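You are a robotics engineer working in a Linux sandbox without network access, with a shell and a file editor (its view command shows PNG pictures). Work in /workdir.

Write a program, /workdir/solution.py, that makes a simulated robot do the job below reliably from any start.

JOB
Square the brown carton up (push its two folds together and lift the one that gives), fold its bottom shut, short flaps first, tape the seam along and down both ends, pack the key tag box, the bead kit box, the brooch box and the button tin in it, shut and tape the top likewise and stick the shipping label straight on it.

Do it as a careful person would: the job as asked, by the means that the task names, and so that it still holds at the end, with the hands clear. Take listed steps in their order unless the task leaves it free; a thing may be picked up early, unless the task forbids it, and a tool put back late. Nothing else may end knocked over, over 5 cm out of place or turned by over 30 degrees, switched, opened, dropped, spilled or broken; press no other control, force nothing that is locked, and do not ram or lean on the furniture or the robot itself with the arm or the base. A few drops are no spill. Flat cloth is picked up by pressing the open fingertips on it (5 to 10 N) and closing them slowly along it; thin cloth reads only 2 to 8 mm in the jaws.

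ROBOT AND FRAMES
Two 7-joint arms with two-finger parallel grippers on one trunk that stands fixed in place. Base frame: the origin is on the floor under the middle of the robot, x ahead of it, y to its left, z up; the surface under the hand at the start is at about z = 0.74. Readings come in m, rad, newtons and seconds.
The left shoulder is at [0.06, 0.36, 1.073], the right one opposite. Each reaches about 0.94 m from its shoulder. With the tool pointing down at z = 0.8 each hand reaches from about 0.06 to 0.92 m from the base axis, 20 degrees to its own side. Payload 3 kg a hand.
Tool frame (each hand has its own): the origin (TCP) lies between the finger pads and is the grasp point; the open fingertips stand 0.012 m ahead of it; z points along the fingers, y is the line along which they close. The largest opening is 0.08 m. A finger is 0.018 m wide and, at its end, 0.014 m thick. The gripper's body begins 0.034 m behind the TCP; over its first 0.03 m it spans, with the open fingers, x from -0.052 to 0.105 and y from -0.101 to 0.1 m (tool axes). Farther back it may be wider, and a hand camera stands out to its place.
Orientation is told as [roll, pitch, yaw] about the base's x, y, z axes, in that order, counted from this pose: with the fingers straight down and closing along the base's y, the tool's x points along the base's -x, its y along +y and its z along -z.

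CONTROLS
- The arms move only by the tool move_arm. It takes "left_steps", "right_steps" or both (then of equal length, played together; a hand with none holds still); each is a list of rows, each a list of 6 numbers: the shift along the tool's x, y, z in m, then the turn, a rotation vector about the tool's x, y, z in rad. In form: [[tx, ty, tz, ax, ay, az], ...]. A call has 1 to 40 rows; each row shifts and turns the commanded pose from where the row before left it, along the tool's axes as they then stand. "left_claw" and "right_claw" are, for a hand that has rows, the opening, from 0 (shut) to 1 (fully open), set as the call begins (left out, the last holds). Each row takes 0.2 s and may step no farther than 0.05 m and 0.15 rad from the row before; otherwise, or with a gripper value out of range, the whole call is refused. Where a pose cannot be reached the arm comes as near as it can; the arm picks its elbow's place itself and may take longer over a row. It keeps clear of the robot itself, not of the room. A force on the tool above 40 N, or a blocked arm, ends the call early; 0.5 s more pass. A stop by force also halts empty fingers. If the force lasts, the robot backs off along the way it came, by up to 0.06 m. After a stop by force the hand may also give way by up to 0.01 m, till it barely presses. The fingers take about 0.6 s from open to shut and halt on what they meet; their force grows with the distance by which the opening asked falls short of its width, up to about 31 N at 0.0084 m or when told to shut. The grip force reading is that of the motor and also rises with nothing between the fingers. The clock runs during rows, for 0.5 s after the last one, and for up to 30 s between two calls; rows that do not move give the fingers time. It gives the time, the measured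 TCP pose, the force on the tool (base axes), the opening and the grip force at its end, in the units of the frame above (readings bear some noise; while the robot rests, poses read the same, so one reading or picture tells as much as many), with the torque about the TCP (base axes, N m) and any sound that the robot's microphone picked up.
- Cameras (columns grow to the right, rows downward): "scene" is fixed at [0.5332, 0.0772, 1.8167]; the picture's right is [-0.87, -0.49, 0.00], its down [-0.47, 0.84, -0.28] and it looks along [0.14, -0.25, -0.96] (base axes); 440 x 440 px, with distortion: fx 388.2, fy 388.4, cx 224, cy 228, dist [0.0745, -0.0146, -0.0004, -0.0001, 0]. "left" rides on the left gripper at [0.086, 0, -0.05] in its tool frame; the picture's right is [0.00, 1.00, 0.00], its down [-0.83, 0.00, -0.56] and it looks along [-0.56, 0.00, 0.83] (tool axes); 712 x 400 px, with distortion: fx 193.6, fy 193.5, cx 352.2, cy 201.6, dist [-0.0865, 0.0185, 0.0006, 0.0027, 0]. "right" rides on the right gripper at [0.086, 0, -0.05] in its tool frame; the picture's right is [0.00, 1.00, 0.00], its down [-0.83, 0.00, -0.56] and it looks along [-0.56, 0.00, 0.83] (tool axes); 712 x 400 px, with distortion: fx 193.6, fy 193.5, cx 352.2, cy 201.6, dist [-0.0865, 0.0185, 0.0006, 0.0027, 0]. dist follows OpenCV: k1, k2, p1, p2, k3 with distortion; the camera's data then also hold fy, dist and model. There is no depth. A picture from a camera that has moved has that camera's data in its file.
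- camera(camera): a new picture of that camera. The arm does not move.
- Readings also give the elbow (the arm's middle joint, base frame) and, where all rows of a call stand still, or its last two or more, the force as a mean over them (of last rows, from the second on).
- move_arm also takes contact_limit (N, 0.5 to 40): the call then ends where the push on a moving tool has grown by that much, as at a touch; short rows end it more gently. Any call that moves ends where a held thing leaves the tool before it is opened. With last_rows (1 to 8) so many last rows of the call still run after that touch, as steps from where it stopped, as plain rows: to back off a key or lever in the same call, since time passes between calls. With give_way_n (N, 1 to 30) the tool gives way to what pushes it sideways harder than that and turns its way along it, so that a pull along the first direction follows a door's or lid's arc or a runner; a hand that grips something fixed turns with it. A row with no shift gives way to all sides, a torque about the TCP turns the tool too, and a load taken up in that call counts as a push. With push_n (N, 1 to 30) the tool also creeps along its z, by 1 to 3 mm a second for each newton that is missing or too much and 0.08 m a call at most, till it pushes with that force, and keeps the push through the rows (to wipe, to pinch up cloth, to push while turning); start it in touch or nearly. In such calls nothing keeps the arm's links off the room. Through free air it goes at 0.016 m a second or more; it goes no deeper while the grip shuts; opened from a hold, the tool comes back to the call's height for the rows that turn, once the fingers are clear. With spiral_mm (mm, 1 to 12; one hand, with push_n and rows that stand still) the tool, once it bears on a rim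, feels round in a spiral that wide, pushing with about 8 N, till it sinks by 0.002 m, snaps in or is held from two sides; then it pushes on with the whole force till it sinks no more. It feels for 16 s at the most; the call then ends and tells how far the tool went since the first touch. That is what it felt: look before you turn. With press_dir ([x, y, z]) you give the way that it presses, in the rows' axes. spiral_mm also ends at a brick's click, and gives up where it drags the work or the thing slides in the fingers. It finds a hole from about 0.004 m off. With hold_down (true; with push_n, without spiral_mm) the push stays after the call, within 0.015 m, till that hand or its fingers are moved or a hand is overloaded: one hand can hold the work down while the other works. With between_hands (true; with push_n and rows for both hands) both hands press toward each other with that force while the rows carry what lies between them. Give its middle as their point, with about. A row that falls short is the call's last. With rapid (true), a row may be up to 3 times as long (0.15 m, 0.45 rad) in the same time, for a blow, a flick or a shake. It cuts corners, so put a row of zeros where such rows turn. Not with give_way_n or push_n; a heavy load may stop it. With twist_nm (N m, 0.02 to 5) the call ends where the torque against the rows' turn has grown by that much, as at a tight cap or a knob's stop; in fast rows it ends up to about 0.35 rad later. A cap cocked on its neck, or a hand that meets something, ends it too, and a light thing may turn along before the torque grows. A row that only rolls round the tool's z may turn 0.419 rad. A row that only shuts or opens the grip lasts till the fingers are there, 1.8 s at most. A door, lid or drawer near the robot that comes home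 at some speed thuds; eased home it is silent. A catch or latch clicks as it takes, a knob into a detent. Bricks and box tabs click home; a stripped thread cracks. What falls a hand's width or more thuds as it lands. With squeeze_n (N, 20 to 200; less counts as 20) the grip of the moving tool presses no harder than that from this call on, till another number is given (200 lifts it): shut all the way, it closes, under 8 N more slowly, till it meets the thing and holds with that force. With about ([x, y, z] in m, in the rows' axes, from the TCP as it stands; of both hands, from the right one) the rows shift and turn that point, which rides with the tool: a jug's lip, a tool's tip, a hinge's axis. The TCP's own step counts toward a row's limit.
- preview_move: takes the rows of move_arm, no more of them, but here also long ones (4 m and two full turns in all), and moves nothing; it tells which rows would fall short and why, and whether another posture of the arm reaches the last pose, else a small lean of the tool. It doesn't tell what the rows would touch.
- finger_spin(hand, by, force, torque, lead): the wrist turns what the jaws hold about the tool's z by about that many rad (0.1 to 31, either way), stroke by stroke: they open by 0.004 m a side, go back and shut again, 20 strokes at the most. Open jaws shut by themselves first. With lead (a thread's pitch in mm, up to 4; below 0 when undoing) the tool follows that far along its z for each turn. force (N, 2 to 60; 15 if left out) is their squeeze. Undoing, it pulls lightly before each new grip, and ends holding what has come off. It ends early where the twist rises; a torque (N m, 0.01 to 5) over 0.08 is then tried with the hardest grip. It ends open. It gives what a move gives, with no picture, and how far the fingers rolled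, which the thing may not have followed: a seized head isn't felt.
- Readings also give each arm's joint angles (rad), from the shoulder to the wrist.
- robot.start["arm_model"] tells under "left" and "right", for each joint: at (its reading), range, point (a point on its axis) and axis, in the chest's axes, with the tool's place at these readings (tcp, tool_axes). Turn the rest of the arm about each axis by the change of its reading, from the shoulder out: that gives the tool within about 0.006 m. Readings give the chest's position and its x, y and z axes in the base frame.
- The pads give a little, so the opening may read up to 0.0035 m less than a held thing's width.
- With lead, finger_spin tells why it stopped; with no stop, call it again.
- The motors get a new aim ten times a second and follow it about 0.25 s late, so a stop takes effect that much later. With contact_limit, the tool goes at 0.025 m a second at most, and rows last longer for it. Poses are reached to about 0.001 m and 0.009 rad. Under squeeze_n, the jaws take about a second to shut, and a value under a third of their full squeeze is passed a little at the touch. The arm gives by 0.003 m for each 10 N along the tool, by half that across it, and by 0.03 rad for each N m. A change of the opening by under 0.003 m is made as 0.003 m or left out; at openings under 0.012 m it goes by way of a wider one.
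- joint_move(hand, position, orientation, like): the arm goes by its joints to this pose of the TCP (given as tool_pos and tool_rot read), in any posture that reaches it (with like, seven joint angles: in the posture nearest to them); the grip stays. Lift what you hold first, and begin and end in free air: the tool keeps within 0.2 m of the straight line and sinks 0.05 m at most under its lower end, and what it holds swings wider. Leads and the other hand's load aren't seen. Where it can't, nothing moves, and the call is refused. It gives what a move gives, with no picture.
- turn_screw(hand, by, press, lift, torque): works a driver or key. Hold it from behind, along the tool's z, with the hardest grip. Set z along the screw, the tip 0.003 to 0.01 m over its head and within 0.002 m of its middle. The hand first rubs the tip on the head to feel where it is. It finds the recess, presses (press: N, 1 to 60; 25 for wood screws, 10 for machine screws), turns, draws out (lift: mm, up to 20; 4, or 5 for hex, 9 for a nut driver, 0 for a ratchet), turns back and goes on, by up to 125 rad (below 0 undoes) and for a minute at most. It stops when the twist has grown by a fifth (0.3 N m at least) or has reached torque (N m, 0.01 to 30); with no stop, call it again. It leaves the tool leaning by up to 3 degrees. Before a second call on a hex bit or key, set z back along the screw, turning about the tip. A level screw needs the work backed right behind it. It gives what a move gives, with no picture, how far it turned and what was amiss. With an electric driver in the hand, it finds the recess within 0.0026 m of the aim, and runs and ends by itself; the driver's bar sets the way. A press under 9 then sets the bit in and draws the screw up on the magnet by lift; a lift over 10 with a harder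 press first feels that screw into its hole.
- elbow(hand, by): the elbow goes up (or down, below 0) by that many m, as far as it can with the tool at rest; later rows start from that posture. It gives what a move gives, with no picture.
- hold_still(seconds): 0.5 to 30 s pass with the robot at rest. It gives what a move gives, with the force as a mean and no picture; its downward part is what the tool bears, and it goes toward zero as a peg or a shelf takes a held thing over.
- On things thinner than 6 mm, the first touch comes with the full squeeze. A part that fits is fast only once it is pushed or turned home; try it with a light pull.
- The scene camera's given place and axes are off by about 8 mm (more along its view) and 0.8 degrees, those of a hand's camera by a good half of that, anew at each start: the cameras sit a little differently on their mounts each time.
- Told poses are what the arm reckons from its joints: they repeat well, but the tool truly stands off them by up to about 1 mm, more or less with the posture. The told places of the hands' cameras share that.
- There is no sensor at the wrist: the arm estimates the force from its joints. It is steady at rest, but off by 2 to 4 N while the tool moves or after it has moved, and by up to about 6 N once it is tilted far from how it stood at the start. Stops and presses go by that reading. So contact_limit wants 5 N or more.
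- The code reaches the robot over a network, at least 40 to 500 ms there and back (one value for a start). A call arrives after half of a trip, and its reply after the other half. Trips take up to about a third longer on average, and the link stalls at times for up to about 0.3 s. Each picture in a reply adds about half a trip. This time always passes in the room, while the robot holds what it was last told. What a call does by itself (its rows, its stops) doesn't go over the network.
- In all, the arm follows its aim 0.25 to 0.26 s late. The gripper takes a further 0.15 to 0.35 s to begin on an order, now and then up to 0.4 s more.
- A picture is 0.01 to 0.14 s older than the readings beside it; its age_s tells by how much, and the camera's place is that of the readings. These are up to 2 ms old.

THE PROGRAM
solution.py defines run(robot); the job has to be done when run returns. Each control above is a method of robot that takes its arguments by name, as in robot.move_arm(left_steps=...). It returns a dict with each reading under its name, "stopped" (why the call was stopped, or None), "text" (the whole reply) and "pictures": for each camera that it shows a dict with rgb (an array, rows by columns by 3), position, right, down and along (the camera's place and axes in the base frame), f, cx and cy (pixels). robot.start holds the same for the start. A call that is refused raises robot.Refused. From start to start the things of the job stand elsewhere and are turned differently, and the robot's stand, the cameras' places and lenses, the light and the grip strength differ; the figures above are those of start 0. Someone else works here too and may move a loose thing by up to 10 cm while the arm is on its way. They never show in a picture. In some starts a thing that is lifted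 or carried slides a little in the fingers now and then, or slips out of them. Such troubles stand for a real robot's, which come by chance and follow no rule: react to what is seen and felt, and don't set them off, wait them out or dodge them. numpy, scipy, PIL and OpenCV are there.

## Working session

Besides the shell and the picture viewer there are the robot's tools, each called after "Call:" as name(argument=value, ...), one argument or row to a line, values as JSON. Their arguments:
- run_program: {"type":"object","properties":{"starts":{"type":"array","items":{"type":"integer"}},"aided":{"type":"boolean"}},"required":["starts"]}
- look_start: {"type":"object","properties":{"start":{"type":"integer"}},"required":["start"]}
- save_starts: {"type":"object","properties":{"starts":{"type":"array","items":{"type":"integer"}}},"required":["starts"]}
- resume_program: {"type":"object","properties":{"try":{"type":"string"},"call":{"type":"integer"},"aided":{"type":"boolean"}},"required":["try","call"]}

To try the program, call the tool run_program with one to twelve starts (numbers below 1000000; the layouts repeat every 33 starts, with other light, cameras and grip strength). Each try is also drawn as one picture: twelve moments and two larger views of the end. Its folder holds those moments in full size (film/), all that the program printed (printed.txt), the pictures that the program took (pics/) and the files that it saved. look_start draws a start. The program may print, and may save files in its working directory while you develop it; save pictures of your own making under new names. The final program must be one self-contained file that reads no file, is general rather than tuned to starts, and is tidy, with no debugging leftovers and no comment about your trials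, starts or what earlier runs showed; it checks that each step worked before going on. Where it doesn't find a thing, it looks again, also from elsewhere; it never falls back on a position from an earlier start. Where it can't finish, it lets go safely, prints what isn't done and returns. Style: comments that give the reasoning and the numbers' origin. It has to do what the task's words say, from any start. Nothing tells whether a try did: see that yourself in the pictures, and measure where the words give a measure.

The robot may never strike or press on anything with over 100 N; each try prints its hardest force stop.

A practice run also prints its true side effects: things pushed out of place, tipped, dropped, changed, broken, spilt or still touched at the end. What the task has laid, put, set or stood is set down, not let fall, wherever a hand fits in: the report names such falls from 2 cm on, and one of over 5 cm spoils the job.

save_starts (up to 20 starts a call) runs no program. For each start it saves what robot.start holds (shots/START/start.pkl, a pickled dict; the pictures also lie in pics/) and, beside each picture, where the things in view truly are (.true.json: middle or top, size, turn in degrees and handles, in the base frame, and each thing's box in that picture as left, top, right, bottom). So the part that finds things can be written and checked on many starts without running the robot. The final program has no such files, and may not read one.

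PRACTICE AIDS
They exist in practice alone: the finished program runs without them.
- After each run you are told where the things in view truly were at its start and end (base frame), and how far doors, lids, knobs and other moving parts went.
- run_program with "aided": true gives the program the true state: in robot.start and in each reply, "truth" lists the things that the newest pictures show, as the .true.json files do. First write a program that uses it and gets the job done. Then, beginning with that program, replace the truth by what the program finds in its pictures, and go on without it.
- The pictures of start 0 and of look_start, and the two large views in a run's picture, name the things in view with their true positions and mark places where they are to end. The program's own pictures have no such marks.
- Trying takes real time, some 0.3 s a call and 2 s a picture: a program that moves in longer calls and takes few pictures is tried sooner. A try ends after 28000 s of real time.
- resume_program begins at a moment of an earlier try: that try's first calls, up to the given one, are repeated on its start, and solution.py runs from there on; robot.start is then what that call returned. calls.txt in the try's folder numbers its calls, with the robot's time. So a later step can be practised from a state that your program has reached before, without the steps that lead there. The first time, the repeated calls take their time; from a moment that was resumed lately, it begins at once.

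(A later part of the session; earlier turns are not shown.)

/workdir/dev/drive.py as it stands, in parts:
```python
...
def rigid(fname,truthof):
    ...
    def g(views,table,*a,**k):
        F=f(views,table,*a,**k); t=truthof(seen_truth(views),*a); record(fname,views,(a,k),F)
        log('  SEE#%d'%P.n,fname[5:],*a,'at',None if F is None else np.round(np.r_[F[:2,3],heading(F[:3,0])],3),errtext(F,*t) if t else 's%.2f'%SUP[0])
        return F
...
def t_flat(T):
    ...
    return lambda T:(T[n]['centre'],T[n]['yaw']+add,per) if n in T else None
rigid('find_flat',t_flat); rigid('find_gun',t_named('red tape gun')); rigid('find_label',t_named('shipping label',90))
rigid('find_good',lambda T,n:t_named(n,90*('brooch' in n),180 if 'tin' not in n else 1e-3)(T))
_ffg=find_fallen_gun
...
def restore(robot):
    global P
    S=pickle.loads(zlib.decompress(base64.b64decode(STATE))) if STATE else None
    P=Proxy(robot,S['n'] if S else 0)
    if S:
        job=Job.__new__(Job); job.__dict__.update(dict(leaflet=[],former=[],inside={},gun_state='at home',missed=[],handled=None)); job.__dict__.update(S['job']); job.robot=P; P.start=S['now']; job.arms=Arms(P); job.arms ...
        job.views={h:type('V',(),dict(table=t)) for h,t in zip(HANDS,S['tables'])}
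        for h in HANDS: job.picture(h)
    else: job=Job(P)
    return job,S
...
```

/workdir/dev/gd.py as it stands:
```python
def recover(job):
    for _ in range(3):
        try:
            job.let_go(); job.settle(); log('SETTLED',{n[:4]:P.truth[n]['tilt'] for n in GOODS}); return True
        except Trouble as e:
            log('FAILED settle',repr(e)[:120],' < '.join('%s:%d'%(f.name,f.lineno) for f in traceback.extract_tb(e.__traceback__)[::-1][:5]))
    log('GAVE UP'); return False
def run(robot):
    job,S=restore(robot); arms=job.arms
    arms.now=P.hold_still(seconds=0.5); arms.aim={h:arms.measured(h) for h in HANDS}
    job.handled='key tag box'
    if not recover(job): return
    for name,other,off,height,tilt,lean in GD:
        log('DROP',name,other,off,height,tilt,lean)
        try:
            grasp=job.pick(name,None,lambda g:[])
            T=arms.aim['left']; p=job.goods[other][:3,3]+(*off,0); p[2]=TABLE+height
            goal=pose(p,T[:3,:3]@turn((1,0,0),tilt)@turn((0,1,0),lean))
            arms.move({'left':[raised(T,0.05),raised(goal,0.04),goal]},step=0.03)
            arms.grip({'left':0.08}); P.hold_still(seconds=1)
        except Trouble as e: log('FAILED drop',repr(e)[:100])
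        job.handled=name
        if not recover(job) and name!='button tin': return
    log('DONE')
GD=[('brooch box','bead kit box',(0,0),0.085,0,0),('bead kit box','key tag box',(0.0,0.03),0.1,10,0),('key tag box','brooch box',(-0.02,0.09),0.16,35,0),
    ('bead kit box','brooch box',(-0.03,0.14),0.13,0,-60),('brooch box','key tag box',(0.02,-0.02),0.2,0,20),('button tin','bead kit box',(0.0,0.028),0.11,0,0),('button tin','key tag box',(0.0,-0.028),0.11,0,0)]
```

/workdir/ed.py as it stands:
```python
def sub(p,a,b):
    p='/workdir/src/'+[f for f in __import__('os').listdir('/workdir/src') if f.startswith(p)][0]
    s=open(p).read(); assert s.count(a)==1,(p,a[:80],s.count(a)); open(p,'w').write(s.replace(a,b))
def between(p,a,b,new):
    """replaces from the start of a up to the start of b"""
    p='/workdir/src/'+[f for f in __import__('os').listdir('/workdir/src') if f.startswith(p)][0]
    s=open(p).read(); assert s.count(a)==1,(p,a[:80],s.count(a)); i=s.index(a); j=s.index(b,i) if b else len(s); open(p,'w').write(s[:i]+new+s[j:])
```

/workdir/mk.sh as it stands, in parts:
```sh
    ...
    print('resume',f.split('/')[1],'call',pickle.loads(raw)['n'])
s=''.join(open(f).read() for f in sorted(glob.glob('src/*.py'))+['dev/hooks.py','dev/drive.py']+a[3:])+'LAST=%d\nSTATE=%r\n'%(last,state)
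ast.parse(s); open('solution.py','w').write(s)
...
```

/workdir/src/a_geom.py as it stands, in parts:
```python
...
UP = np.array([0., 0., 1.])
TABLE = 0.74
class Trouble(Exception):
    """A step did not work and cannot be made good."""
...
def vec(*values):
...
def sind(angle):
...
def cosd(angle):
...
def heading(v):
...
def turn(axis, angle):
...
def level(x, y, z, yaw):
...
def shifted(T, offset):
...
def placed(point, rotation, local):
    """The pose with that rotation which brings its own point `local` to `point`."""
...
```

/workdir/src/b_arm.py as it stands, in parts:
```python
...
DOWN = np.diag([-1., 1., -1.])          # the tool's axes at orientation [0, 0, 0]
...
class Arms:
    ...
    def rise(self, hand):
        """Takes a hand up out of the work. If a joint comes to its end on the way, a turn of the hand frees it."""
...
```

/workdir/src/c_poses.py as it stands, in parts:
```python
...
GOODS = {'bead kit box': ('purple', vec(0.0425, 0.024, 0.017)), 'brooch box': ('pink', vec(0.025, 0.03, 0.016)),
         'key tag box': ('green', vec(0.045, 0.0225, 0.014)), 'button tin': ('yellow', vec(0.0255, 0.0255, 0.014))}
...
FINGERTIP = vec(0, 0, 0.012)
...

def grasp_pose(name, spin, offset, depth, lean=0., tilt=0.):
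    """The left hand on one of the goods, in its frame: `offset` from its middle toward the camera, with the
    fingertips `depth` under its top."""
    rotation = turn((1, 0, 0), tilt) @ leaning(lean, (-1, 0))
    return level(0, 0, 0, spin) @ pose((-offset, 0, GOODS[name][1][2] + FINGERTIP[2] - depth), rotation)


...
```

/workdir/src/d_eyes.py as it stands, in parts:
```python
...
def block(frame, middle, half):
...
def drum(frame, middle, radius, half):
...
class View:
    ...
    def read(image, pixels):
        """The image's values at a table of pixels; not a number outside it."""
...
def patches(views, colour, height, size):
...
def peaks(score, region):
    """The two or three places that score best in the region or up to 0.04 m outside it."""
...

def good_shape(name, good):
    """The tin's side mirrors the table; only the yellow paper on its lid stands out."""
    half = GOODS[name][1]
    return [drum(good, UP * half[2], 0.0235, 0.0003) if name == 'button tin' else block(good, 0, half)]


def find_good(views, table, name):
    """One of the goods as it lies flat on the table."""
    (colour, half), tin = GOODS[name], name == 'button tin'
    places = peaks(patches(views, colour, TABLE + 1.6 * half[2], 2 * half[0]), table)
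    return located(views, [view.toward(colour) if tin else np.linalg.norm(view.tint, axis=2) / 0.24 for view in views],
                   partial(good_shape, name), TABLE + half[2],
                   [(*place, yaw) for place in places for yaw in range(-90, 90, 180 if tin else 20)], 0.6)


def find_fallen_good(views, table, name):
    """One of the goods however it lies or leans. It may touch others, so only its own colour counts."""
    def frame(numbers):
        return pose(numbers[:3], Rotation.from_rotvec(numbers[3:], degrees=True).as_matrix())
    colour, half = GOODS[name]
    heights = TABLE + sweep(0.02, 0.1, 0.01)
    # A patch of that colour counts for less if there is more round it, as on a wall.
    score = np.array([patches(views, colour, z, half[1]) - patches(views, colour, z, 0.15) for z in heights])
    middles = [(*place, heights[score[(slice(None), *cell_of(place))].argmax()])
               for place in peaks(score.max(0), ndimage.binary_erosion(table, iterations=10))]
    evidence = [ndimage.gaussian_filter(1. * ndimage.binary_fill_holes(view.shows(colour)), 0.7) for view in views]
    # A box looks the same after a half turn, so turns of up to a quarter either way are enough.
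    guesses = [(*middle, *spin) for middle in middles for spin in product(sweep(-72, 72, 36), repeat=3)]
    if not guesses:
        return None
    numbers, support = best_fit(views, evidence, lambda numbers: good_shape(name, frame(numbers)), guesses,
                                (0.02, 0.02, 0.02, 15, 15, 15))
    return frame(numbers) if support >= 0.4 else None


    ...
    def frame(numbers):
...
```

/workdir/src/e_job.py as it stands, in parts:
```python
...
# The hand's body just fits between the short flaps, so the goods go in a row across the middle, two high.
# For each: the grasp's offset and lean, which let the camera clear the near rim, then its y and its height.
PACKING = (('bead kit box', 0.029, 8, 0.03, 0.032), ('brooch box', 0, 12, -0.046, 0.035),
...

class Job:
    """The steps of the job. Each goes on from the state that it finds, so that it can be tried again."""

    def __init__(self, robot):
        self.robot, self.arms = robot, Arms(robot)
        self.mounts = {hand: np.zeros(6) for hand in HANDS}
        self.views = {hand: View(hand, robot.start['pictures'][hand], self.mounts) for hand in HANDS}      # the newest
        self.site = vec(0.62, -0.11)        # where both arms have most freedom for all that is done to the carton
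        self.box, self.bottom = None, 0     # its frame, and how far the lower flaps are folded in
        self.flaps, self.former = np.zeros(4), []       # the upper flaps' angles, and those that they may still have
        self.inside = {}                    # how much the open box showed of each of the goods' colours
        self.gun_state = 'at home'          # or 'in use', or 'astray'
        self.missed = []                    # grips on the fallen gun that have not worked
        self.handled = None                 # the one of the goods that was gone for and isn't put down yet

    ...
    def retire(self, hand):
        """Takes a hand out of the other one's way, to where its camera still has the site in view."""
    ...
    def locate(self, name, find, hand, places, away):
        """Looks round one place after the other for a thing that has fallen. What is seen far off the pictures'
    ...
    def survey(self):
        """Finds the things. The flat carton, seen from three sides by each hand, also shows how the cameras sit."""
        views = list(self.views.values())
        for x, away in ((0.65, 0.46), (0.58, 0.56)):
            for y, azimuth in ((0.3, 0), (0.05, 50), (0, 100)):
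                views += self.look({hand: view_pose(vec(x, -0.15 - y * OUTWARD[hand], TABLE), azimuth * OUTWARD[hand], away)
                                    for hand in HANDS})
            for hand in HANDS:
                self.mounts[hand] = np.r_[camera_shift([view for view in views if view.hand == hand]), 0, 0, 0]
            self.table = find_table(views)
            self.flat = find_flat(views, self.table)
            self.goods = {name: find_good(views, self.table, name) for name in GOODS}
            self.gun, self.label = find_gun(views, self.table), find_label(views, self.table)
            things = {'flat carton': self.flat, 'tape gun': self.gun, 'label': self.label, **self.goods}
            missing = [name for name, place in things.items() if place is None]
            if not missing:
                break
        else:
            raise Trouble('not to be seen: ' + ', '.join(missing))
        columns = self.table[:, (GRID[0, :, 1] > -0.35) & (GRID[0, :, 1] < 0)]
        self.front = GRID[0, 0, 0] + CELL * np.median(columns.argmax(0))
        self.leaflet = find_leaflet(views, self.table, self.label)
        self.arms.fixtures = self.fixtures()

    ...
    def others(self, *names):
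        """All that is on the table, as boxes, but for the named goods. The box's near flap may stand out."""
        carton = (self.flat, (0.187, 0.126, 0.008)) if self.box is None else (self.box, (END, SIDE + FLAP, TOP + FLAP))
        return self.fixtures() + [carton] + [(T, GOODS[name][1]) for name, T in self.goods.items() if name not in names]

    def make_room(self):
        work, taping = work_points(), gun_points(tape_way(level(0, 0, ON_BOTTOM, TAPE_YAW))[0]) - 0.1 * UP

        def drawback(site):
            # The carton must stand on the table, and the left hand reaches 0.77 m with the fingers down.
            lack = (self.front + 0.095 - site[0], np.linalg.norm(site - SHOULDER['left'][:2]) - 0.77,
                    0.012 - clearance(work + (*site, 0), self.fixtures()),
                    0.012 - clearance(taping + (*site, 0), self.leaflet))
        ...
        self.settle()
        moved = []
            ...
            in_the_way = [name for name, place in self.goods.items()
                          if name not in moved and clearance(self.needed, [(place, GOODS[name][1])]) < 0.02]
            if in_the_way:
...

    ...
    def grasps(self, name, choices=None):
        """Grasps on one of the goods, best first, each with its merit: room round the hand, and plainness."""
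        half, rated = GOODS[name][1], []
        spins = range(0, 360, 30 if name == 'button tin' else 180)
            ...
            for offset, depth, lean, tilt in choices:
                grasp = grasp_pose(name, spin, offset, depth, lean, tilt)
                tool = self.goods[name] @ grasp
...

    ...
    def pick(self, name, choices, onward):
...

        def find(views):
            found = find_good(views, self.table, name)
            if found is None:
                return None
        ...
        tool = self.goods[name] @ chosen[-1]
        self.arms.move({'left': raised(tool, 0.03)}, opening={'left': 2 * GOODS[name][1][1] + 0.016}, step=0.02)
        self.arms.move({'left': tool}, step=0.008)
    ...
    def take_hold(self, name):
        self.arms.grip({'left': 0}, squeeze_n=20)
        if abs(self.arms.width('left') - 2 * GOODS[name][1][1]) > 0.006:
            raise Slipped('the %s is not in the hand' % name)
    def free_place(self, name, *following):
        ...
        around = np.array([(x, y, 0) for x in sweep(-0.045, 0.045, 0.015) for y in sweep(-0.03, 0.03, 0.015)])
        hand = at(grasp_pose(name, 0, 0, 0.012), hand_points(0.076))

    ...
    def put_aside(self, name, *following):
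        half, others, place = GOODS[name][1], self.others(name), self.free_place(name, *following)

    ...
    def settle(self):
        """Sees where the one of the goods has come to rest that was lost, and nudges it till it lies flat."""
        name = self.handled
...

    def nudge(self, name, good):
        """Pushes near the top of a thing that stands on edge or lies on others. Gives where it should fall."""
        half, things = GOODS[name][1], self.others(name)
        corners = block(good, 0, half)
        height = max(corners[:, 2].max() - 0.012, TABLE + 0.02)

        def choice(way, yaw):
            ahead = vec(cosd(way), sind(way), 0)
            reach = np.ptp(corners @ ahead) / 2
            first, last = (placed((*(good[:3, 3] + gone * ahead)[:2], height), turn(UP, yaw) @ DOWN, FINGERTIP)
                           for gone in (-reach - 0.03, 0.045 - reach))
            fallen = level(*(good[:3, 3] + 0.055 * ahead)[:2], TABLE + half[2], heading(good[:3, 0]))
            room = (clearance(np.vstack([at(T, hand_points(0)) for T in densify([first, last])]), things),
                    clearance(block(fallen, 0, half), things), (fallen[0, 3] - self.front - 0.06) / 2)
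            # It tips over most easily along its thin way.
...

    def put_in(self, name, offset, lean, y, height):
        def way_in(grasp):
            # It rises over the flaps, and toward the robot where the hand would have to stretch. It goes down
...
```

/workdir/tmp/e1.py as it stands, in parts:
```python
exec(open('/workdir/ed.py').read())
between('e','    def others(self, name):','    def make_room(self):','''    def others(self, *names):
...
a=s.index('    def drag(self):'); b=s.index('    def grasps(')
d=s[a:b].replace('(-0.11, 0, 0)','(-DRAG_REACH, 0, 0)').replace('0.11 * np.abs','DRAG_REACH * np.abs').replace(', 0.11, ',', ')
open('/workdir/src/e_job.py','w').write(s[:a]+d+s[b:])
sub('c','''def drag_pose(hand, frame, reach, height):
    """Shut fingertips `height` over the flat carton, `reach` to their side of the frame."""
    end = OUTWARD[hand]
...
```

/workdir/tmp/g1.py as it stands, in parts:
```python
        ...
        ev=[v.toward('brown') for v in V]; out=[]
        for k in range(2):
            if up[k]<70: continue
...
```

```bash
cd /workdir; python3 - <<'EOF'
exec(open('/workdir/ed.py').read())
between('e','''        corners = block(good, 0, half)
        height = max(''','''            fallen = level(*(good''','''        corners = block(good, 0, half)
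        # To tip over, its near side has to rise. A level push would hold that down by friction, and only slide it.
        climb = abs(good[2, 2]) < 0.3
        height = max(corners[:, 2].max() - (0.018 if climb else 0.012), TABLE + 0.02)

        def choice(way, yaw):
            ahead = vec(cosd(way), sind(way), 0)
            reach = np.ptp(corners @ ahead) / 2 + 0.009 * abs(cosd(way - yaw)) + 0.014 * abs(sind(way - yaw))
            touch = placed((*(good[:3, 3] - reach * ahead)[:2], height), turn(UP, yaw) @ DOWN, FINGERTIP)
            first, last = (shifted(touch, gone * (ahead + climb * UP)) for gone in (-0.01, 0.05))
''')
s=open('dev/gd.py').read().replace("job.handled='key tag box'","job.handled='brooch box'; job.goods['brooch box']=level(0.62,0.15,0.756,90); job.goods['key tag box']=level(0.585,0.048,0.754,12)").replace("GD=[('brooch box','bead kit box',(0,0),0.085,0,0),","GD=[")
open('dev/gd.py','w').write(s)
EOF
./mk.sh 99 121_start14 1 dev/gd.py; tail -3 runs/125_start14/calls.txt
```

```text
resume 121_start14 call 19
337 800.0 s move_arm
338 806.1 s move_arm
339 807.6 s move_arm
```

Call:
resume_program(
  try="125_start14",
  call=339,
  aided=true,
)

```text
start 14: the program ran to its end; ended at 1449 s after 259 calls; force stops 0; side effects: key tag box was let fall 5 cm into its place; picture: runs/126_start14/film.png
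truly, at the start (base frame, m): brown carton middle [0.646, -0.165, 0.742], turned -107.0 degrees; key tag box middle [0.534, 0.022, 0.754], turned 6.0 degrees; brown carton inside top [0.603, -0.152, 0.818], turned -107.0 degrees; bead kit box middle [0.543, 0.127, 0.757], turned -76.0 degrees; brooch box middle [0.668, 0.098, 0.756], turned 91.0 degrees; button tin middle [0.66, 0.017, 0.754], turned -1.0 degrees; shipping label middle [0.775, 0.07, 0.815], turned -53.0 degrees; brown carton back wall middle [0.602, -0.308, 0.751], turned to 178.0 degrees (shut 90.0, open 0.0); brown carton back top flap middle [0.687, -0.334, 0.751], turned to 0.0 degrees (shut 90.0, open 0.0); brown carton back bottom flap middle [0.517, -0.282, 0.751], turned to 0.0 degrees (shut 90.0, open 0.0); brown carton left wall middle [0.656, -0.131, 0.748], turned to 2.0 degrees (shut 90.0, open 0.0); brown carton front top flap middle [0.731, -0.191, 0.742], turned to 0.0 degrees (shut 90.0, open 0.0); brown carton front bottom flap middle [0.561, -0.139, 0.742], turned to 0.0 degrees (shut 90.0, open 0.0); brown carton left top flap middle [0.738, -0.156, 0.748], turned to 0.0 degrees (shut 90.0, open 0.0); brown carton left bottom flap middle [0.575, -0.106, 0.748], turned to 0.0 degrees (shut 90.0, open 0.0); label feeder middle [0.795, 0.086, 0.777], turned -53.0 degrees
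truly, at the end (base frame, m): brown carton middle [0.646, -0.165, 0.742], turned -107.0 degrees; key tag box middle [0.585, 0.048, 0.754], turned 12.0 degrees; brown carton inside top [0.603, -0.152, 0.818], turned -107.0 degrees; bead kit box middle [0.544, 0.127, 0.757], turned -76.0 degrees; brooch box middle [0.653, 0.152, 0.765], turned 89.0 degrees; button tin middle [0.66, 0.017, 0.754], turned 0.0 degrees; shipping label middle [0.775, 0.07, 0.815], turned -53.0 degrees; label feeder middle [0.795, 0.086, 0.777], turned -53.0 degrees; brown carton left bottom flap middle [0.575, -0.106, 0.748], turned to 0.0 degrees (shut 90.0, open 0.0); brown carton left wall middle [0.656, -0.131, 0.748], turned to 2.0 degrees (shut 90.0, open 0.0); brown carton front bottom flap middle [0.561, -0.139, 0.742], turned to 0.0 degrees (shut 90.0, open 0.0); brown carton left top flap middle [0.738, -0.156, 0.748], turned to 0.0 degrees (shut 90.0, open 0.0); brown carton front top flap middle [0.731, -0.191, 0.742], turned to 0.0 degrees (shut 90.0, open 0.0)
truly, parts that move: brown carton back wall turns from 90 (shut) to 0 (open) degrees: 178 at the start, 178 to 178 on the way, 178 at the end; brown carton back top flap turns from 90 (shut) to 0 (open) degrees: 0 at the start, 0 to 0 on the way, 0 at the end; brown carton back bottom flap turns from 90 (shut) to 0 (open) degrees: 0 at the start, 0 to 0 on the way, 0 at the end; brown carton left wall turns from 90 (shut) to 0 (open) degrees: 2 at the start, 2 to 2 on the way, 2 at the end; brown carton front top flap turns from 90 (shut) to 0 (open) degrees: 0 at the start, 0 to 0 on the way, 0 at the end; brown carton front bottom flap turns from 90 (shut) to 0 (open) degrees: 0 at the start, 0 to 0 on the way, 0 at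 the end; brown carton left top flap turns from 90 (shut) to 0 (open) degrees: 0 at the start, 0 to 0 on the way, 0 at the end; brown carton left bottom flap turns from 90 (shut) to 0 (open) degrees: 0 at the start, 0 to 0 on the way, 0 at the end
```

```bash
cd /workdir; grep -E "fallen|DROP|SETTLED|FAIL|GAVE|DONE|>>" $(ls -d runs/* | tail -1)/log.txt | sed 's/ q\[[^]]*\]//g; s/ w0[.0-9]*//g; s/ x \[[^]]*\]//' | cut -c1-150
```

```text
  SEE#34 fallen brooch box [0.619 0.151 0.765] z [1 0.03 0.07] s0.98 true ([0.62, 0.15, 0.765], 90.0, 90)
  SEE#49 fallen brooch box [0.623 0.152 0.766] z [-1 -0.01 -0.02] s0.92 true ([0.625, 0.15, 0.765], 89.0, 90)
  SEE#64 fallen brooch box [0.627 0.151 0.766] z [-1 -0.01 -0.02] s0.91 true ([0.628, 0.15, 0.765], 90.0, 90)
  SEE#77 fallen brooch box [0.633 0.151 0.766] z [-1 -0 -0.01] s0.93 true ([0.635, 0.15, 0.765], 90.0, 90)
  SEE#92 fallen brooch box [0.638 0.151 0.765] z [1 0.01 0.01] s0.93 true ([0.64, 0.149, 0.765], 90.0, 90)
  SEE#108 fallen brooch box [0.649 0.151 0.766] z [1 0 0] s0.94 true ([0.651, 0.149, 0.765], 90.0, 90)
FAILED settle Trouble('the brooch box does not lie flat') settle:1470 < recover:2170
  SEE#124 fallen brooch box [0.653 0.151 0.766] z [-1 -0 0] s0.99 true ([0.654, 0.15, 0.765], 90.0, 90)
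  SEE#137 fallen brooch box [0.653 0.151 0.765] z [-1 -0.01 -0.02] s0.93 true ([0.654, 0.15, 0.765], 90.0, 90)
  SEE#150 fallen brooch box [0.657 0.151 0.766] z [-1 -0.01 -0.01] s0.93 true ([0.658, 0.15, 0.765], 90.0, 90)
  SEE#163 fallen brooch box [0.659 0.151 0.766] z [1 0.01 0.01] s0.93 true ([0.661, 0.15, 0.765], 91.0, 90)
  SEE#176 fallen brooch box [0.658 0.151 0.766] z [-1 -0.01 -0.02] s0.90 true ([0.659, 0.15, 0.765], 91.0, 90)
  SEE#190 fallen brooch box [0.657 0.151 0.766] z [1 0.01 0.02] s0.93 true ([0.658, 0.15, 0.765], 91.0, 90)
FAILED settle Trouble('the brooch box does not lie flat') settle:1470 < recover:2170
  SEE#207 fallen brooch box [0.658 0.152 0.766] z [-1 0 0.01] s0.99 true ([0.66, 0.151, 0.765], 90.0, 90)
  SEE#221 fallen brooch box [0.659 0.152 0.765] z [1 0.01 0.02] s0.93 true ([0.66, 0.151, 0.765], 90.0, 90)
  SEE#234 fallen brooch box [0.66 0.152 0.766] z [1 0.01 0.01] s0.93 true ([0.662, 0.151, 0.765], 90.0, 90)
  SEE#247 fallen brooch box [0.661 0.153 0.765] z [1 0.01 0.03] s0.93 true ([0.662, 0.151, 0.765], 90.0, 90)
  SEE#260 fallen brooch box [0.664 0.153 0.765] z [1 0.01 0.01] s0.93 true ([0.665, 0.152, 0.765], 90.0, 90)
  SEE#274 fallen brooch box [0.663 0.153 0.765] z [-1 -0.01 -0.02] s0.92 true ([0.665, 0.152, 0.765], 90.0, 90)
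FAILED settle Trouble('the brooch box does not lie flat') settle:1470 < recover:2170
GAVE UP
```

```bash
cd /workdir; python3 - <<'EOF'
exec(open('/workdir/ed.py').read())
sub('e','climb = abs(good[2, 2]) < 0.3','climb = 0.45 * (abs(good[2, 2]) < 0.3)')
sub('e','(0.018 if climb else 0.012)','(0.02 if climb else 0.012)')
sub('e','for gone in (-0.01, 0.05))','for gone in (-0.012, 0.05))')
s=open('dev/gd.py').read().replace("range(3)","range(1)")
open('dev/gd.py','w').write(s)
EOF
./mk.sh 99 121_start14 1 dev/gd.py
```

```text
resume 121_start14 call 19
```

Call:
resume_program(
  try="125_start14",
  call=339,
  aided=true,
)

```text
start 14: the program ran to its end; ended at 1013 s after 87 calls; force stops 0; side effects: key tag box was let fall 5 cm into its place; picture: runs/127_start14/film.png
truly, at the start (base frame, m): brown carton middle [0.646, -0.165, 0.742], turned -107.0 degrees; key tag box middle [0.534, 0.022, 0.754], turned 6.0 degrees; brown carton inside top [0.603, -0.152, 0.818], turned -107.0 degrees; bead kit box middle [0.543, 0.127, 0.757], turned -76.0 degrees; brooch box middle [0.668, 0.098, 0.756], turned 91.0 degrees; button tin middle [0.66, 0.017, 0.754], turned -1.0 degrees; shipping label middle [0.775, 0.07, 0.815], turned -53.0 degrees; brown carton back wall middle [0.602, -0.308, 0.751], turned to 178.0 degrees (shut 90.0, open 0.0); brown carton back top flap middle [0.687, -0.334, 0.751], turned to 0.0 degrees (shut 90.0, open 0.0); brown carton back bottom flap middle [0.517, -0.282, 0.751], turned to 0.0 degrees (shut 90.0, open 0.0); brown carton left wall middle [0.656, -0.131, 0.748], turned to 2.0 degrees (shut 90.0, open 0.0); brown carton front top flap middle [0.731, -0.191, 0.742], turned to 0.0 degrees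 (shut 90.0, open 0.0); brown carton front bottom flap middle [0.561, -0.139, 0.742], turned to 0.0 degrees (shut 90.0, open 0.0); brown carton left top flap middle [0.738, -0.156, 0.748], turned to 0.0 degrees (shut 90.0, open 0.0); brown carton left bottom flap middle [0.575, -0.106, 0.748], turned to 0.0 degrees (shut 90.0, open 0.0); label feeder middle [0.795, 0.086, 0.777], turned -53.0 degrees
truly, at the end (base frame, m): key tag box middle [0.585, 0.048, 0.754], turned 12.0 degrees; brown carton inside top [0.603, -0.152, 0.818], turned -107.0 degrees; bead kit box middle [0.544, 0.127, 0.757], turned -76.0 degrees; brooch box middle [0.789, 0.198, 0.765], turned 88.0 degrees; button tin middle [0.66, 0.017, 0.754], turned 0.0 degrees; shipping label middle [0.775, 0.07, 0.815], turned -53.0 degrees; label feeder middle [0.796, 0.085, 0.777], turned -53.0 degrees; brown carton left wall middle [0.656, -0.131, 0.748], turned to 2.0 degrees (shut 90.0, open 0.0); brown carton left top flap middle [0.738, -0.156, 0.748], turned to 0.0 degrees (shut 90.0, open 0.0); brown carton left bottom flap middle [0.575, -0.106, 0.748], turned to 0.0 degrees (shut 90.0, open 0.0); brown carton front top flap middle [0.731, -0.191, 0.742], turned to 0.0 degrees (shut 90.0, open 0.0); brown carton front bottom flap middle [0.561, -0.139, 0.742], turned to 0.0 degrees (shut 90.0, open 0.0)
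truly, parts that move: brown carton back wall turns from 90 (shut) to 0 (open) degrees: 178 at the start, 178 to 178 on the way, 178 at the end; brown carton back top flap turns from 90 (shut) to 0 (open) degrees: 0 at the start, 0 to 0 on the way, 0 at the end; brown carton back bottom flap turns from 90 (shut) to 0 (open) degrees: 0 at the start, 0 to 0 on the way, 0 at the end; brown carton left wall turns from 90 (shut) to 0 (open) degrees: 2 at the start, 2 to 2 on the way, 2 at the end; brown carton front top flap turns from 90 (shut) to 0 (open) degrees: 0 at the start, 0 to 0 on the way, 0 at the end; brown carton front bottom flap turns from 90 (shut) to 0 (open) degrees: 0 at the start, 0 to 0 on the way, 0 at the end; brown carton left top flap turns from 90 (shut) to 0 (open) degrees: 0 at the start, 0 to 0 on the way, 0 at the end; brown carton left bottom flap turns from 90 (shut) to 0 (open) degrees: 0 at the start, 0 to 0 on the way, 0 at the end
```

```bash
cd /workdir; grep -E "fallen|DROP|SETTLED|FAIL|GAVE|DONE|>>" $(ls -d runs/* | tail -1)/log.txt | sed 's/ q\[[^]]*\]//g; s/ w0[.0-9]*//g; s/ x \[[^]]*\]//' | cut -c1-150
```

```text
  SEE#34 fallen brooch box [0.619 0.151 0.765] z [-1 -0.03 -0.06] s0.97 true ([0.62, 0.15, 0.765], 90.0, 90)
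  SEE#49 fallen brooch box [0.644 0.151 0.766] z [-1 0 -0.01] s0.99 true ([0.646, 0.15, 0.765], 90.0, 90)
  SEE#63 fallen brooch box [0.671 0.154 0.766] z [-1 -0.01 -0.01] s0.98 true ([0.672, 0.153, 0.765], 90.0, 90)
  SEE#76 fallen brooch box [0.695 0.158 0.766] z [-1 -0.01 -0] s0.94 true ([0.697, 0.157, 0.765], 91.0, 90)
  SEE#89 fallen brooch box [0.724 0.17 0.766] z [-1 -0.1 0] s0.92 true ([0.724, 0.169, 0.765], 94.0, 90)
  SEE#102 fallen brooch box [0.753 0.185 0.767] z [0.98 0.18 0] s0.87 true ([0.754, 0.184, 0.765], 100.0, 90)
#105 t1012  L [0.757 0.19 0.802] F[0.8 1.2 2.1] >> stopped in row 26 (left hand): the force on the tool changed by as much as was asked; the commanded
FAILED settle Trouble('the brooch box does not lie flat') settle:1470 < recover:2170
GAVE UP
```

```bash
cd /workdir; python3 - <<'EOF'
exec(open('/workdir/ed.py').read())
between('e','''        # To tip over, its near side has to rise.''','''            fallen = level(*(good''','''        height = max(corners[:, 2].max() - 0.012, TABLE + 0.02)

        def choice(way, yaw):
            ahead = vec(cosd(way), sind(way), 0)
            reach = np.ptp(corners @ ahead) / 2 + 0.014
            first, last = (placed((*(good[:3, 3] + (gone - reach) * ahead)[:2], height), turn(UP, yaw) @ DOWN, FINGERTIP)
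                           for gone in (-0.012, 0.05))
''')
sub('e','''"""Pushes near the top of a thing that stands on edge or lies on others. Gives where it should fall."""''','''"""Pushes near the top of a thing that stands on end, leans or lies on others. Gives where it should fall."""''')
between('e','''        """Sees where the one of the goods has come to rest''','''    def nudge(''','''        """Sees how the one of the goods has come to rest that was lost, and nudges it till it lies on the table.
        The box is high enough to pack it on a narrow side, too."""
        name = self.handled
        if name not in self.goods:
            return
        half, near = GOODS[name][1], self.goods[name][:2, 3]
        self.retire('right')
        for _ in range(6):
            good = self.locate(name, partial(find_fallen_good, name=name), 'left', [near, self.site + (0, 0.25)], 0.34)
            up = np.abs(good[2, :3]).argmax()
            if abs(good[2, up]) > cosd(12) and good[2, 3] - TABLE - 0.012 < half[up] <= 0.03:
                order = ([2, 1, 0], [0, 2, 1], [0, 1, 2])[up]
                self.goods[name] = level(*good[:2, 3], TABLE + half[up], heading(good[:3, order[0]]))
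                self.half[name], self.handled = half[order], None
                return
            near = self.nudge(name, good)
        raise Trouble('the %s does not lie flat' % name)

''')
sub('e','''        self.handled = None                 #''','''        self.half = {name: half for name, (_, half) in GOODS.items()}       # the goods' half sizes as they lie
        self.handled = None                 #''')
sub('e','{name: find_good(views, self.table, name) for name in GOODS}','{name: find_good(views, self.table, name, self.half[name]) for name in GOODS}')
sub('e','found = find_good(views, self.table, name)\n','found = find_good(views, self.table, name, self.half[name])\n')
sub('e','[(T, GOODS[name][1]) for name, T in self.goods.items()','[(T, self.half[name]) for name, T in self.goods.items()')
sub('e','[(place, GOODS[name][1])]','[(place, self.half[name])]')
sub('e','half, rated = GOODS[name][1], []','half, rated = self.half[name], []')
sub('e','grasp = grasp_pose(name, spin, offset, depth, lean, tilt)','grasp = grasp_pose(half, spin, offset, depth, lean, tilt)')
sub('e','2 * GOODS[name][1][1] + 0.016','2 * self.half[name][1] + 0.016')
sub('e','- 2 * GOODS[name][1][1])','- 2 * self.half[name][1])')
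sub('e','grasp_pose(name, 0, 0, 0.012)','grasp_pose(self.half[name], 0, 0, 0.012)')
sub('e','half, others, place = GOODS[name][1],','half, others, place = self.half[name],')
sub('c','def grasp_pose(name, spin','def grasp_pose(half, spin')
sub('c','GOODS[name][1][2] + FINGERTIP[2]','half[2] + FINGERTIP[2]')
between('d','def good_shape(name, good):','    places = peaks(patches(views, colour, TABLE + 1.6','''def good_shape(name, half, good):
    """The tin's side mirrors the table; only the yellow paper on its lid stands out."""
    return [drum(good, UP * half[2], 0.0235, 0.0003) if name == 'button tin' else block(good, 0, half)]


def find_good(views, table, name, half):
    """One of the goods as it lies on the table with those half sizes."""
    colour, tin = GOODS[name][0], name == 'button tin'
''')
sub('d','partial(good_shape, name)','partial(good_shape, name, half)')
sub('d','good_shape(name, frame(numbers))','good_shape(name, half, frame(numbers))')
between('e',"# For each: the grasp's offset",'class Job','''# For each: the grasp's offset and lean, which let the camera clear the near rim, then its y, what it lies on,
# and how high over that or over the table it is brought there.
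PACKING = (('bead kit box', 0.029, 8, 0.03, None, 0.015), ('brooch box', 0, 12, -0.046, None, 0.019),
           ('key tag box', 0.029, 8, 0.031, 'bead kit box', 0.008), ('button tin', 0, 12, -0.045, 'brooch box', 0.008))


''')
sub('e','''    def put_in(self, name, offset, lean, y, height):
''','''    def put_in(self, name, offset, lean, y, beneath, gap):
        height = gap + self.half[name][2] + (2 * self.half[beneath][2] if beneath else 0)

''')
s=open('dev/drive.py').read()
s=s.replace("handled=None)","handled=None,half={n:h for n,(_,h) in GOODS.items()})").replace("rigid('find_good',lambda T,n:","rigid('find_good',lambda T,n,h:").replace("fname[5:],*a,'at'","fname[5:],*a[:1]*(fname=='find_good'),'at'")
s=s.replace("rigid('find_flat',t_flat)","rigid('find_flat',lambda T,*a:t_flat(T))")
open('dev/drive.py','w').write(s)
s=open('dev/gd.py').read().replace("range(1)","range(2)")
open('dev/gd.py','w').write(s)
EOF
grep -n "GOODS\[" src/*.py | cut -c1-140; ./mk.sh 99 121_start14 1 dev/gd.py
```

```text
src/d_eyes.py:293:    colour, tin = GOODS[name][0], name == 'button tin'
src/d_eyes.py:304:    colour, half = GOODS[name]
src/d_eyes.py:398:    layer = view.read(view.shows(GOODS[name][0]), view.pixels(at(box, np.dstack([x, y, 0 * x + HGT / 2]))))
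src/e_job.py:384:        half, near = GOODS[name][1], self.goods[name][:2, 3]
src/e_job.py:399:        half, things = GOODS[name][1], self.others(name)
resume 121_start14 call 19
```

Call:
resume_program(
  try="125_start14",
  call=339,
  aided=true,
)

```text
start 14: the program ran to its end; ended at 1864 s after 517 calls; force stops 0; side effects: order key tags was dropped, not set down; order beads was dropped, not set down; key tag box was let fall 14 cm into its place; bead kit box was let fall 10 cm into its place; picture: runs/128_start14/film.png
truly, at the start (base frame, m): brown carton middle [0.646, -0.165, 0.742], turned -107.0 degrees; key tag box middle [0.534, 0.022, 0.754], turned 6.0 degrees; brown carton inside top [0.603, -0.152, 0.818], turned -107.0 degrees; bead kit box middle [0.543, 0.127, 0.757], turned -76.0 degrees; brooch box middle [0.668, 0.098, 0.756], turned 91.0 degrees; button tin middle [0.66, 0.017, 0.754], turned -1.0 degrees; shipping label middle [0.775, 0.07, 0.815], turned -53.0 degrees; brown carton back wall middle [0.602, -0.308, 0.751], turned to 178.0 degrees (shut 90.0, open 0.0); brown carton back top flap middle [0.687, -0.334, 0.751], turned to 0.0 degrees (shut 90.0, open 0.0); brown carton back bottom flap middle [0.517, -0.282, 0.751], turned to 0.0 degrees (shut 90.0, open 0.0); brown carton left wall middle [0.656, -0.131, 0.748], turned to 2.0 degrees (shut 90.0, open 0.0); brown carton front top flap middle [0.731, -0.191, 0.742], turned to 0.0 degrees (shut 90.0, open 0.0); brown carton front bottom flap middle [0.561, -0.139, 0.742], turned to 0.0 degrees (shut 90.0, open 0.0); brown carton left top flap middle [0.738, -0.156, 0.748], turned to 0.0 degrees (shut 90.0, open 0.0); brown carton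 left bottom flap middle [0.575, -0.106, 0.748], turned to 0.0 degrees (shut 90.0, open 0.0); label feeder middle [0.795, 0.086, 0.777], turned -53.0 degrees
truly, at the end (base frame, m): brown carton middle [0.646, -0.165, 0.742], turned -107.0 degrees; key tag box middle [0.633, 0.224, 0.754], turned 26.0 degrees; brown carton inside top [0.603, -0.152, 0.818], turned -107.0 degrees; bead kit box middle [0.601, 0.287, 0.757], turned -70.0 degrees; brooch box middle [0.667, 0.175, 0.756], turned 109.0 degrees; button tin middle [0.573, 0.41, 0.754], turned 35.0 degrees; shipping label middle [0.775, 0.07, 0.815], turned -53.0 degrees; label feeder middle [0.795, 0.086, 0.777], turned -53.0 degrees
truly, parts that move: brown carton back wall turns from 90 (shut) to 0 (open) degrees: 178 at the start, 178 to 178 on the way, 178 at the end; brown carton back top flap turns from 90 (shut) to 0 (open) degrees: 0 at the start, 0 to 0 on the way, 0 at the end; brown carton back bottom flap turns from 90 (shut) to 0 (open) degrees: 0 at the start, 0 to 0 on the way, 0 at the end; brown carton left wall turns from 90 (shut) to 0 (open) degrees: 2 at the start, 2 to 2 on the way, 2 at the end; brown carton front top flap turns from 90 (shut) to 0 (open) degrees: 0 at the start, 0 to 0 on the way, 0 at the end; brown carton front bottom flap turns from 90 (shut) to 0 (open) degrees: 0 at the start, 0 to 0 on the way, 0 at the end; brown carton left top flap turns from 90 (shut) to 0 (open) degrees: 0 at the start, 0 to 0 on the way, 0 at the end; brown carton left bottom flap turns from 90 (shut) to 0 (open) degrees: 0 at the start, 0 to 0 on the way, 0 at the end
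```

```bash
cd /workdir; grep -E "fallen|DROP|SETTLED|FAIL|GAVE|DONE|>>" $(ls -d runs/* | tail -1)/log.txt | sed 's/ q\[[^]]*\]//g; s/ w0[.0-9]*//g; s/ x \[[^]]*\]//' | cut -c1-150
```

```text
  SEE#34 fallen brooch box [0.619 0.151 0.765] z [1 0.04 0.06] s0.98 true ([0.62, 0.15, 0.765], 90.0, 90)
SETTLED {'bead': 0, 'broo': 90, 'key ': 180, 'butt': 0}
DROP bead kit box key tag box (0.0, 0.03) 0.1 10 0
  SEE#57 fallen bead kit box [0.567 0.088 0.778] z [-0.16 0.53 0.83] s0.72 true ([0.569, 0.084, 0.777], -78.0, 32)
  SEE#73 fallen bead kit box [0.561 0.1 0.773] z [-0.09 0.33 0.94] s0.67 true ([0.563, 0.098, 0.773], -77.0, 23)
  SEE#89 fallen bead kit box [0.552 0.115 0.759] z [-0.01 -0.03 1] s0.83 true None
SETTLED {'bead': 23, 'broo': 90, 'key ': 180, 'butt': 0}
DROP key tag box brooch box (-0.02, 0.09) 0.16 35 0
#99 t977  L [0.599 0.241 0.9] F[1.6 3 2.4] >> heard: thud
  SEE#112 fallen key tag box [0.627 0.242 0.756] z [0.04 0.04 1] s0.93 true ([0.629, 0.242, 0.754], 8.0, 180)
  SEE#121 fallen key tag box [0.628 0.243 0.755] z [0.02 0.03 1] s0.98 true ([0.629, 0.242, 0.754], 8.0, 180)
SETTLED {'bead': 0, 'broo': 90, 'key ': 180, 'butt': 0}
DROP bead kit box brooch box (-0.03, 0.14) 0.13 0 -60
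  SEE#144 fallen bead kit box [0.607 0.257 0.777] z [-0.16 0.51 0.85] s0.81 true ([0.609, 0.256, 0.777], -64.0, 33)
  SEE#155 fallen bead kit box [0.606 0.257 0.778] z [-0.21 0.54 0.82] s0.80 true ([0.609, 0.256, 0.777], -64.0, 33)
  SEE#172 fallen bead kit box [0.598 0.272 0.773] z [-0.14 0.37 0.92] s0.69 true ([0.6, 0.271, 0.772], -64.0, 23)
  SEE#188 fallen bead kit box [0.599 0.288 0.758] z [0.03 0.02 1] s0.72 true ([0.601, 0.287, 0.757], -70.0, 0)
SETTLED {'bead': 0, 'broo': 90, 'key ': 180, 'butt': 0}
DROP brooch box key tag box (0.02, -0.02) 0.2 0 20
#198 t1190  L [0.647 0.223 0.94] F[0.7 2.9 0.7] >> heard: thud
  SEE#211 fallen brooch box [0.63 0.219 0.795] z [-1 0.01 0.04] s0.97 true ([0.632, 0.218, 0.795], 89.0, 93)
  SEE#225 fallen brooch box [0.665 0.195 0.772] z [0.29 -0.66 0.7] s0.91 true ([0.667, 0.195, 0.773], 114.0, 134)
  SEE#239 fallen brooch box [0.666 0.176 0.757] z [0.05 0.02 1] s0.77 true ([0.667, 0.175, 0.756], 109.0, 180)
SETTLED {'bead': 0, 'broo': 180, 'key ': 180, 'butt': 0}
DROP button tin bead kit box (0.0, 0.028) 0.11 0 0
  SEE#260 fallen button tin [0.625 0.374 0.751] z [0.33 0.77 0.54] s0.94 true ([0.601, 0.316, 0.788], -1.0, 0)
  SEE#271 fallen button tin [0.6 0.317 0.787] z [0.06 -0.09 0.99] s0.91 true ([0.601, 0.316, 0.788], -1.0, 0)
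  SEE#287 fallen button tin NONE s0.00 true ([0.573, 0.41, 0.754], 35.0, 180)
  SEE#297 fallen button tin NONE s0.00 true ([0.573, 0.41, 0.754], 35.0, 180)
  SEE#308 fallen button tin NONE s0.00 true ([0.573, 0.41, 0.754], 35.0, 180)
  SEE#318 fallen button tin [0.659 -0.31 0.837] z [-0.8 -0.55 0.22] s1.00 true ([0.573, 0.41, 0.754], 35.0, 180)
  SEE#329 fallen button tin NONE s0.19 true ([0.573, 0.41, 0.754], 35.0, 180)
  SEE#341 fallen button tin NONE s0.00 true ([0.573, 0.41, 0.754], 35.0, 180)
FAILED settle Trouble('the button tin is not to be seen') locate:1186 < settle:1467 < recover:2175
  SEE#352 fallen button tin NONE s0.00 true ([0.573, 0.41, 0.754], 35.0, 180)
  SEE#362 fallen button tin NONE s0.00 true ([0.573, 0.41, 0.754], 35.0, 180)
  SEE#372 fallen button tin NONE s0.00 true ([0.573, 0.41, 0.754], 35.0, 180)
  SEE#382 fallen button tin NONE s0.00 true ([0.573, 0.41, 0.754], 35.0, 180)
  SEE#392 fallen button tin NONE s0.00 true ([0.573, 0.41, 0.754], 35.0, 180)
  SEE#402 fallen button tin NONE s0.00 true ([0.573, 0.41, 0.754], 35.0, 180)
FAILED settle Trouble('the button tin is not to be seen') locate:1186 < settle:1467 < recover:2175
GAVE UP
DROP button tin key tag box (0.0, -0.028) 0.11 0 0
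FAILED drop Trouble('the button tin is not to be seen')
  SEE#424 fallen button tin NONE s0.00 true ([0.573, 0.41, 0.754], 35.0, 180)
  SEE#434 fallen button tin NONE s0.00 true ([0.573, 0.41, 0.754], 35.0, 180)
  SEE#444 fallen button tin NONE s0.00 true ([0.573, 0.41, 0.754], 35.0, 180)
  SEE#454 fallen button tin NONE s0.00 true ([0.573, 0.41, 0.754], 35.0, 180)
  SEE#464 fallen button tin NONE s0.00 true ([0.573, 0.41, 0.754], 35.0, 180)
  SEE#474 fallen button tin NONE s0.00 true ([0.573, 0.41, 0.754], 35.0, 180)
FAILED settle Trouble('the button tin is not to be seen') locate:1186 < settle:1467 < recover:2175
  SEE#486 fallen button tin NONE s0.00 true ([0.573, 0.41, 0.754], 35.0, 180)
  SEE#496 fallen button tin NONE s0.00 true ([0.573, 0.41, 0.754], 35.0, 180)
  SEE#506 fallen button tin NONE s0.00 true ([0.573, 0.41, 0.754], 35.0, 180)
  SEE#516 fallen button tin NONE s0.00 true ([0.573, 0.41, 0.754], 35.0, 180)
  SEE#526 fallen button tin NONE s0.00 true ([0.573, 0.41, 0.754], 35.0, 180)
  SEE#536 fallen button tin NONE s0.00 true ([0.573, 0.41, 0.754], 35.0, 180)
FAILED settle Trouble('the button tin is not to be seen') locate:1186 < settle:1467 < recover:2175
GAVE UP
DONE
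```

```bash
cd /workdir; wc -l src/*.py; cat mk.sh; cat lg2.sh; ls; ls runs | tail -20
```

```text
   134 src/a_geom.py
   266 src/b_arm.py
   268 src/c_poses.py
   412 src/d_eyes.py
   913 src/e_job.py
  1993 total
#!/bin/bash
# mk.sh [last step] [run_dir step] [extra dev file]: builds a development solution.py
cd /workdir
python3 - "$@" <<'PY'
import sys,glob,base64,zlib,pickle,ast
a=sys.argv[1:]; last=int(a[0]) if a else 99; state=''
if len(a)>2:
    f=glob.glob('runs/%s*/state_%02d.pkl'%(a[1],int(a[2])))[0]; raw=open(f,'rb').read(); state=base64.b64encode(zlib.compress(raw)).decode()
    print('resume',f.split('/')[1],'call',pickle.loads(raw)['n'])
s=''.join(open(f).read() for f in sorted(glob.glob('src/*.py'))+['dev/hooks.py','dev/drive.py']+a[3:])+'LAST=%d\nSTATE=%r\n'%(last,state)
ast.parse(s); open('solution.py','w').write(s)
PY
#!/bin/bash
# short report of the latest run
N=$(ls /workdir/runs | sort | tail -1 | cut -d_ -f1)
for R in /workdir/runs/${N}_start*; do echo "== $R"; grep -E "FAIL|DONE|GAVE|REF|thud|passed its|stuck_label|on_feeder|NONE|None" $R/log.txt | cut -c1-${1:-170}; grep in_box $R/log.txt | awk '{printf "%s:%s ",$3,$4}'; echo;  grep "CHECK.*taped" $R/log.txt | awk '{printf "%s ",$6}'; echo; grep INHAND $R/log.txt | sed 's/.*\[/[/; s/ told.*//' | tr '\n' ' '; echo; grep -E "^STEP" $R/log.txt | sed 's/.*call //; s/ t.*//' | tr '\n' ' '; echo; done; date
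col.py
dev
ed.py
kk.py
kt.py
last.sh
lay.py
lg.sh
lg2.sh
lq.sh
mk.sh
old
pics
plans.py
rec.py
runs
shots
solution.py
src
start0
tab.py
tmp
v.py
118_start2
118_start24
118_start27
118_start28
118_start7
119_start11
120_start11
121_start10
121_start12
121_start14
121_start5
121_start6
121_start8
122_start8
123_start8
124_start14
125_start14
126_start14
127_start14
128_start14
```

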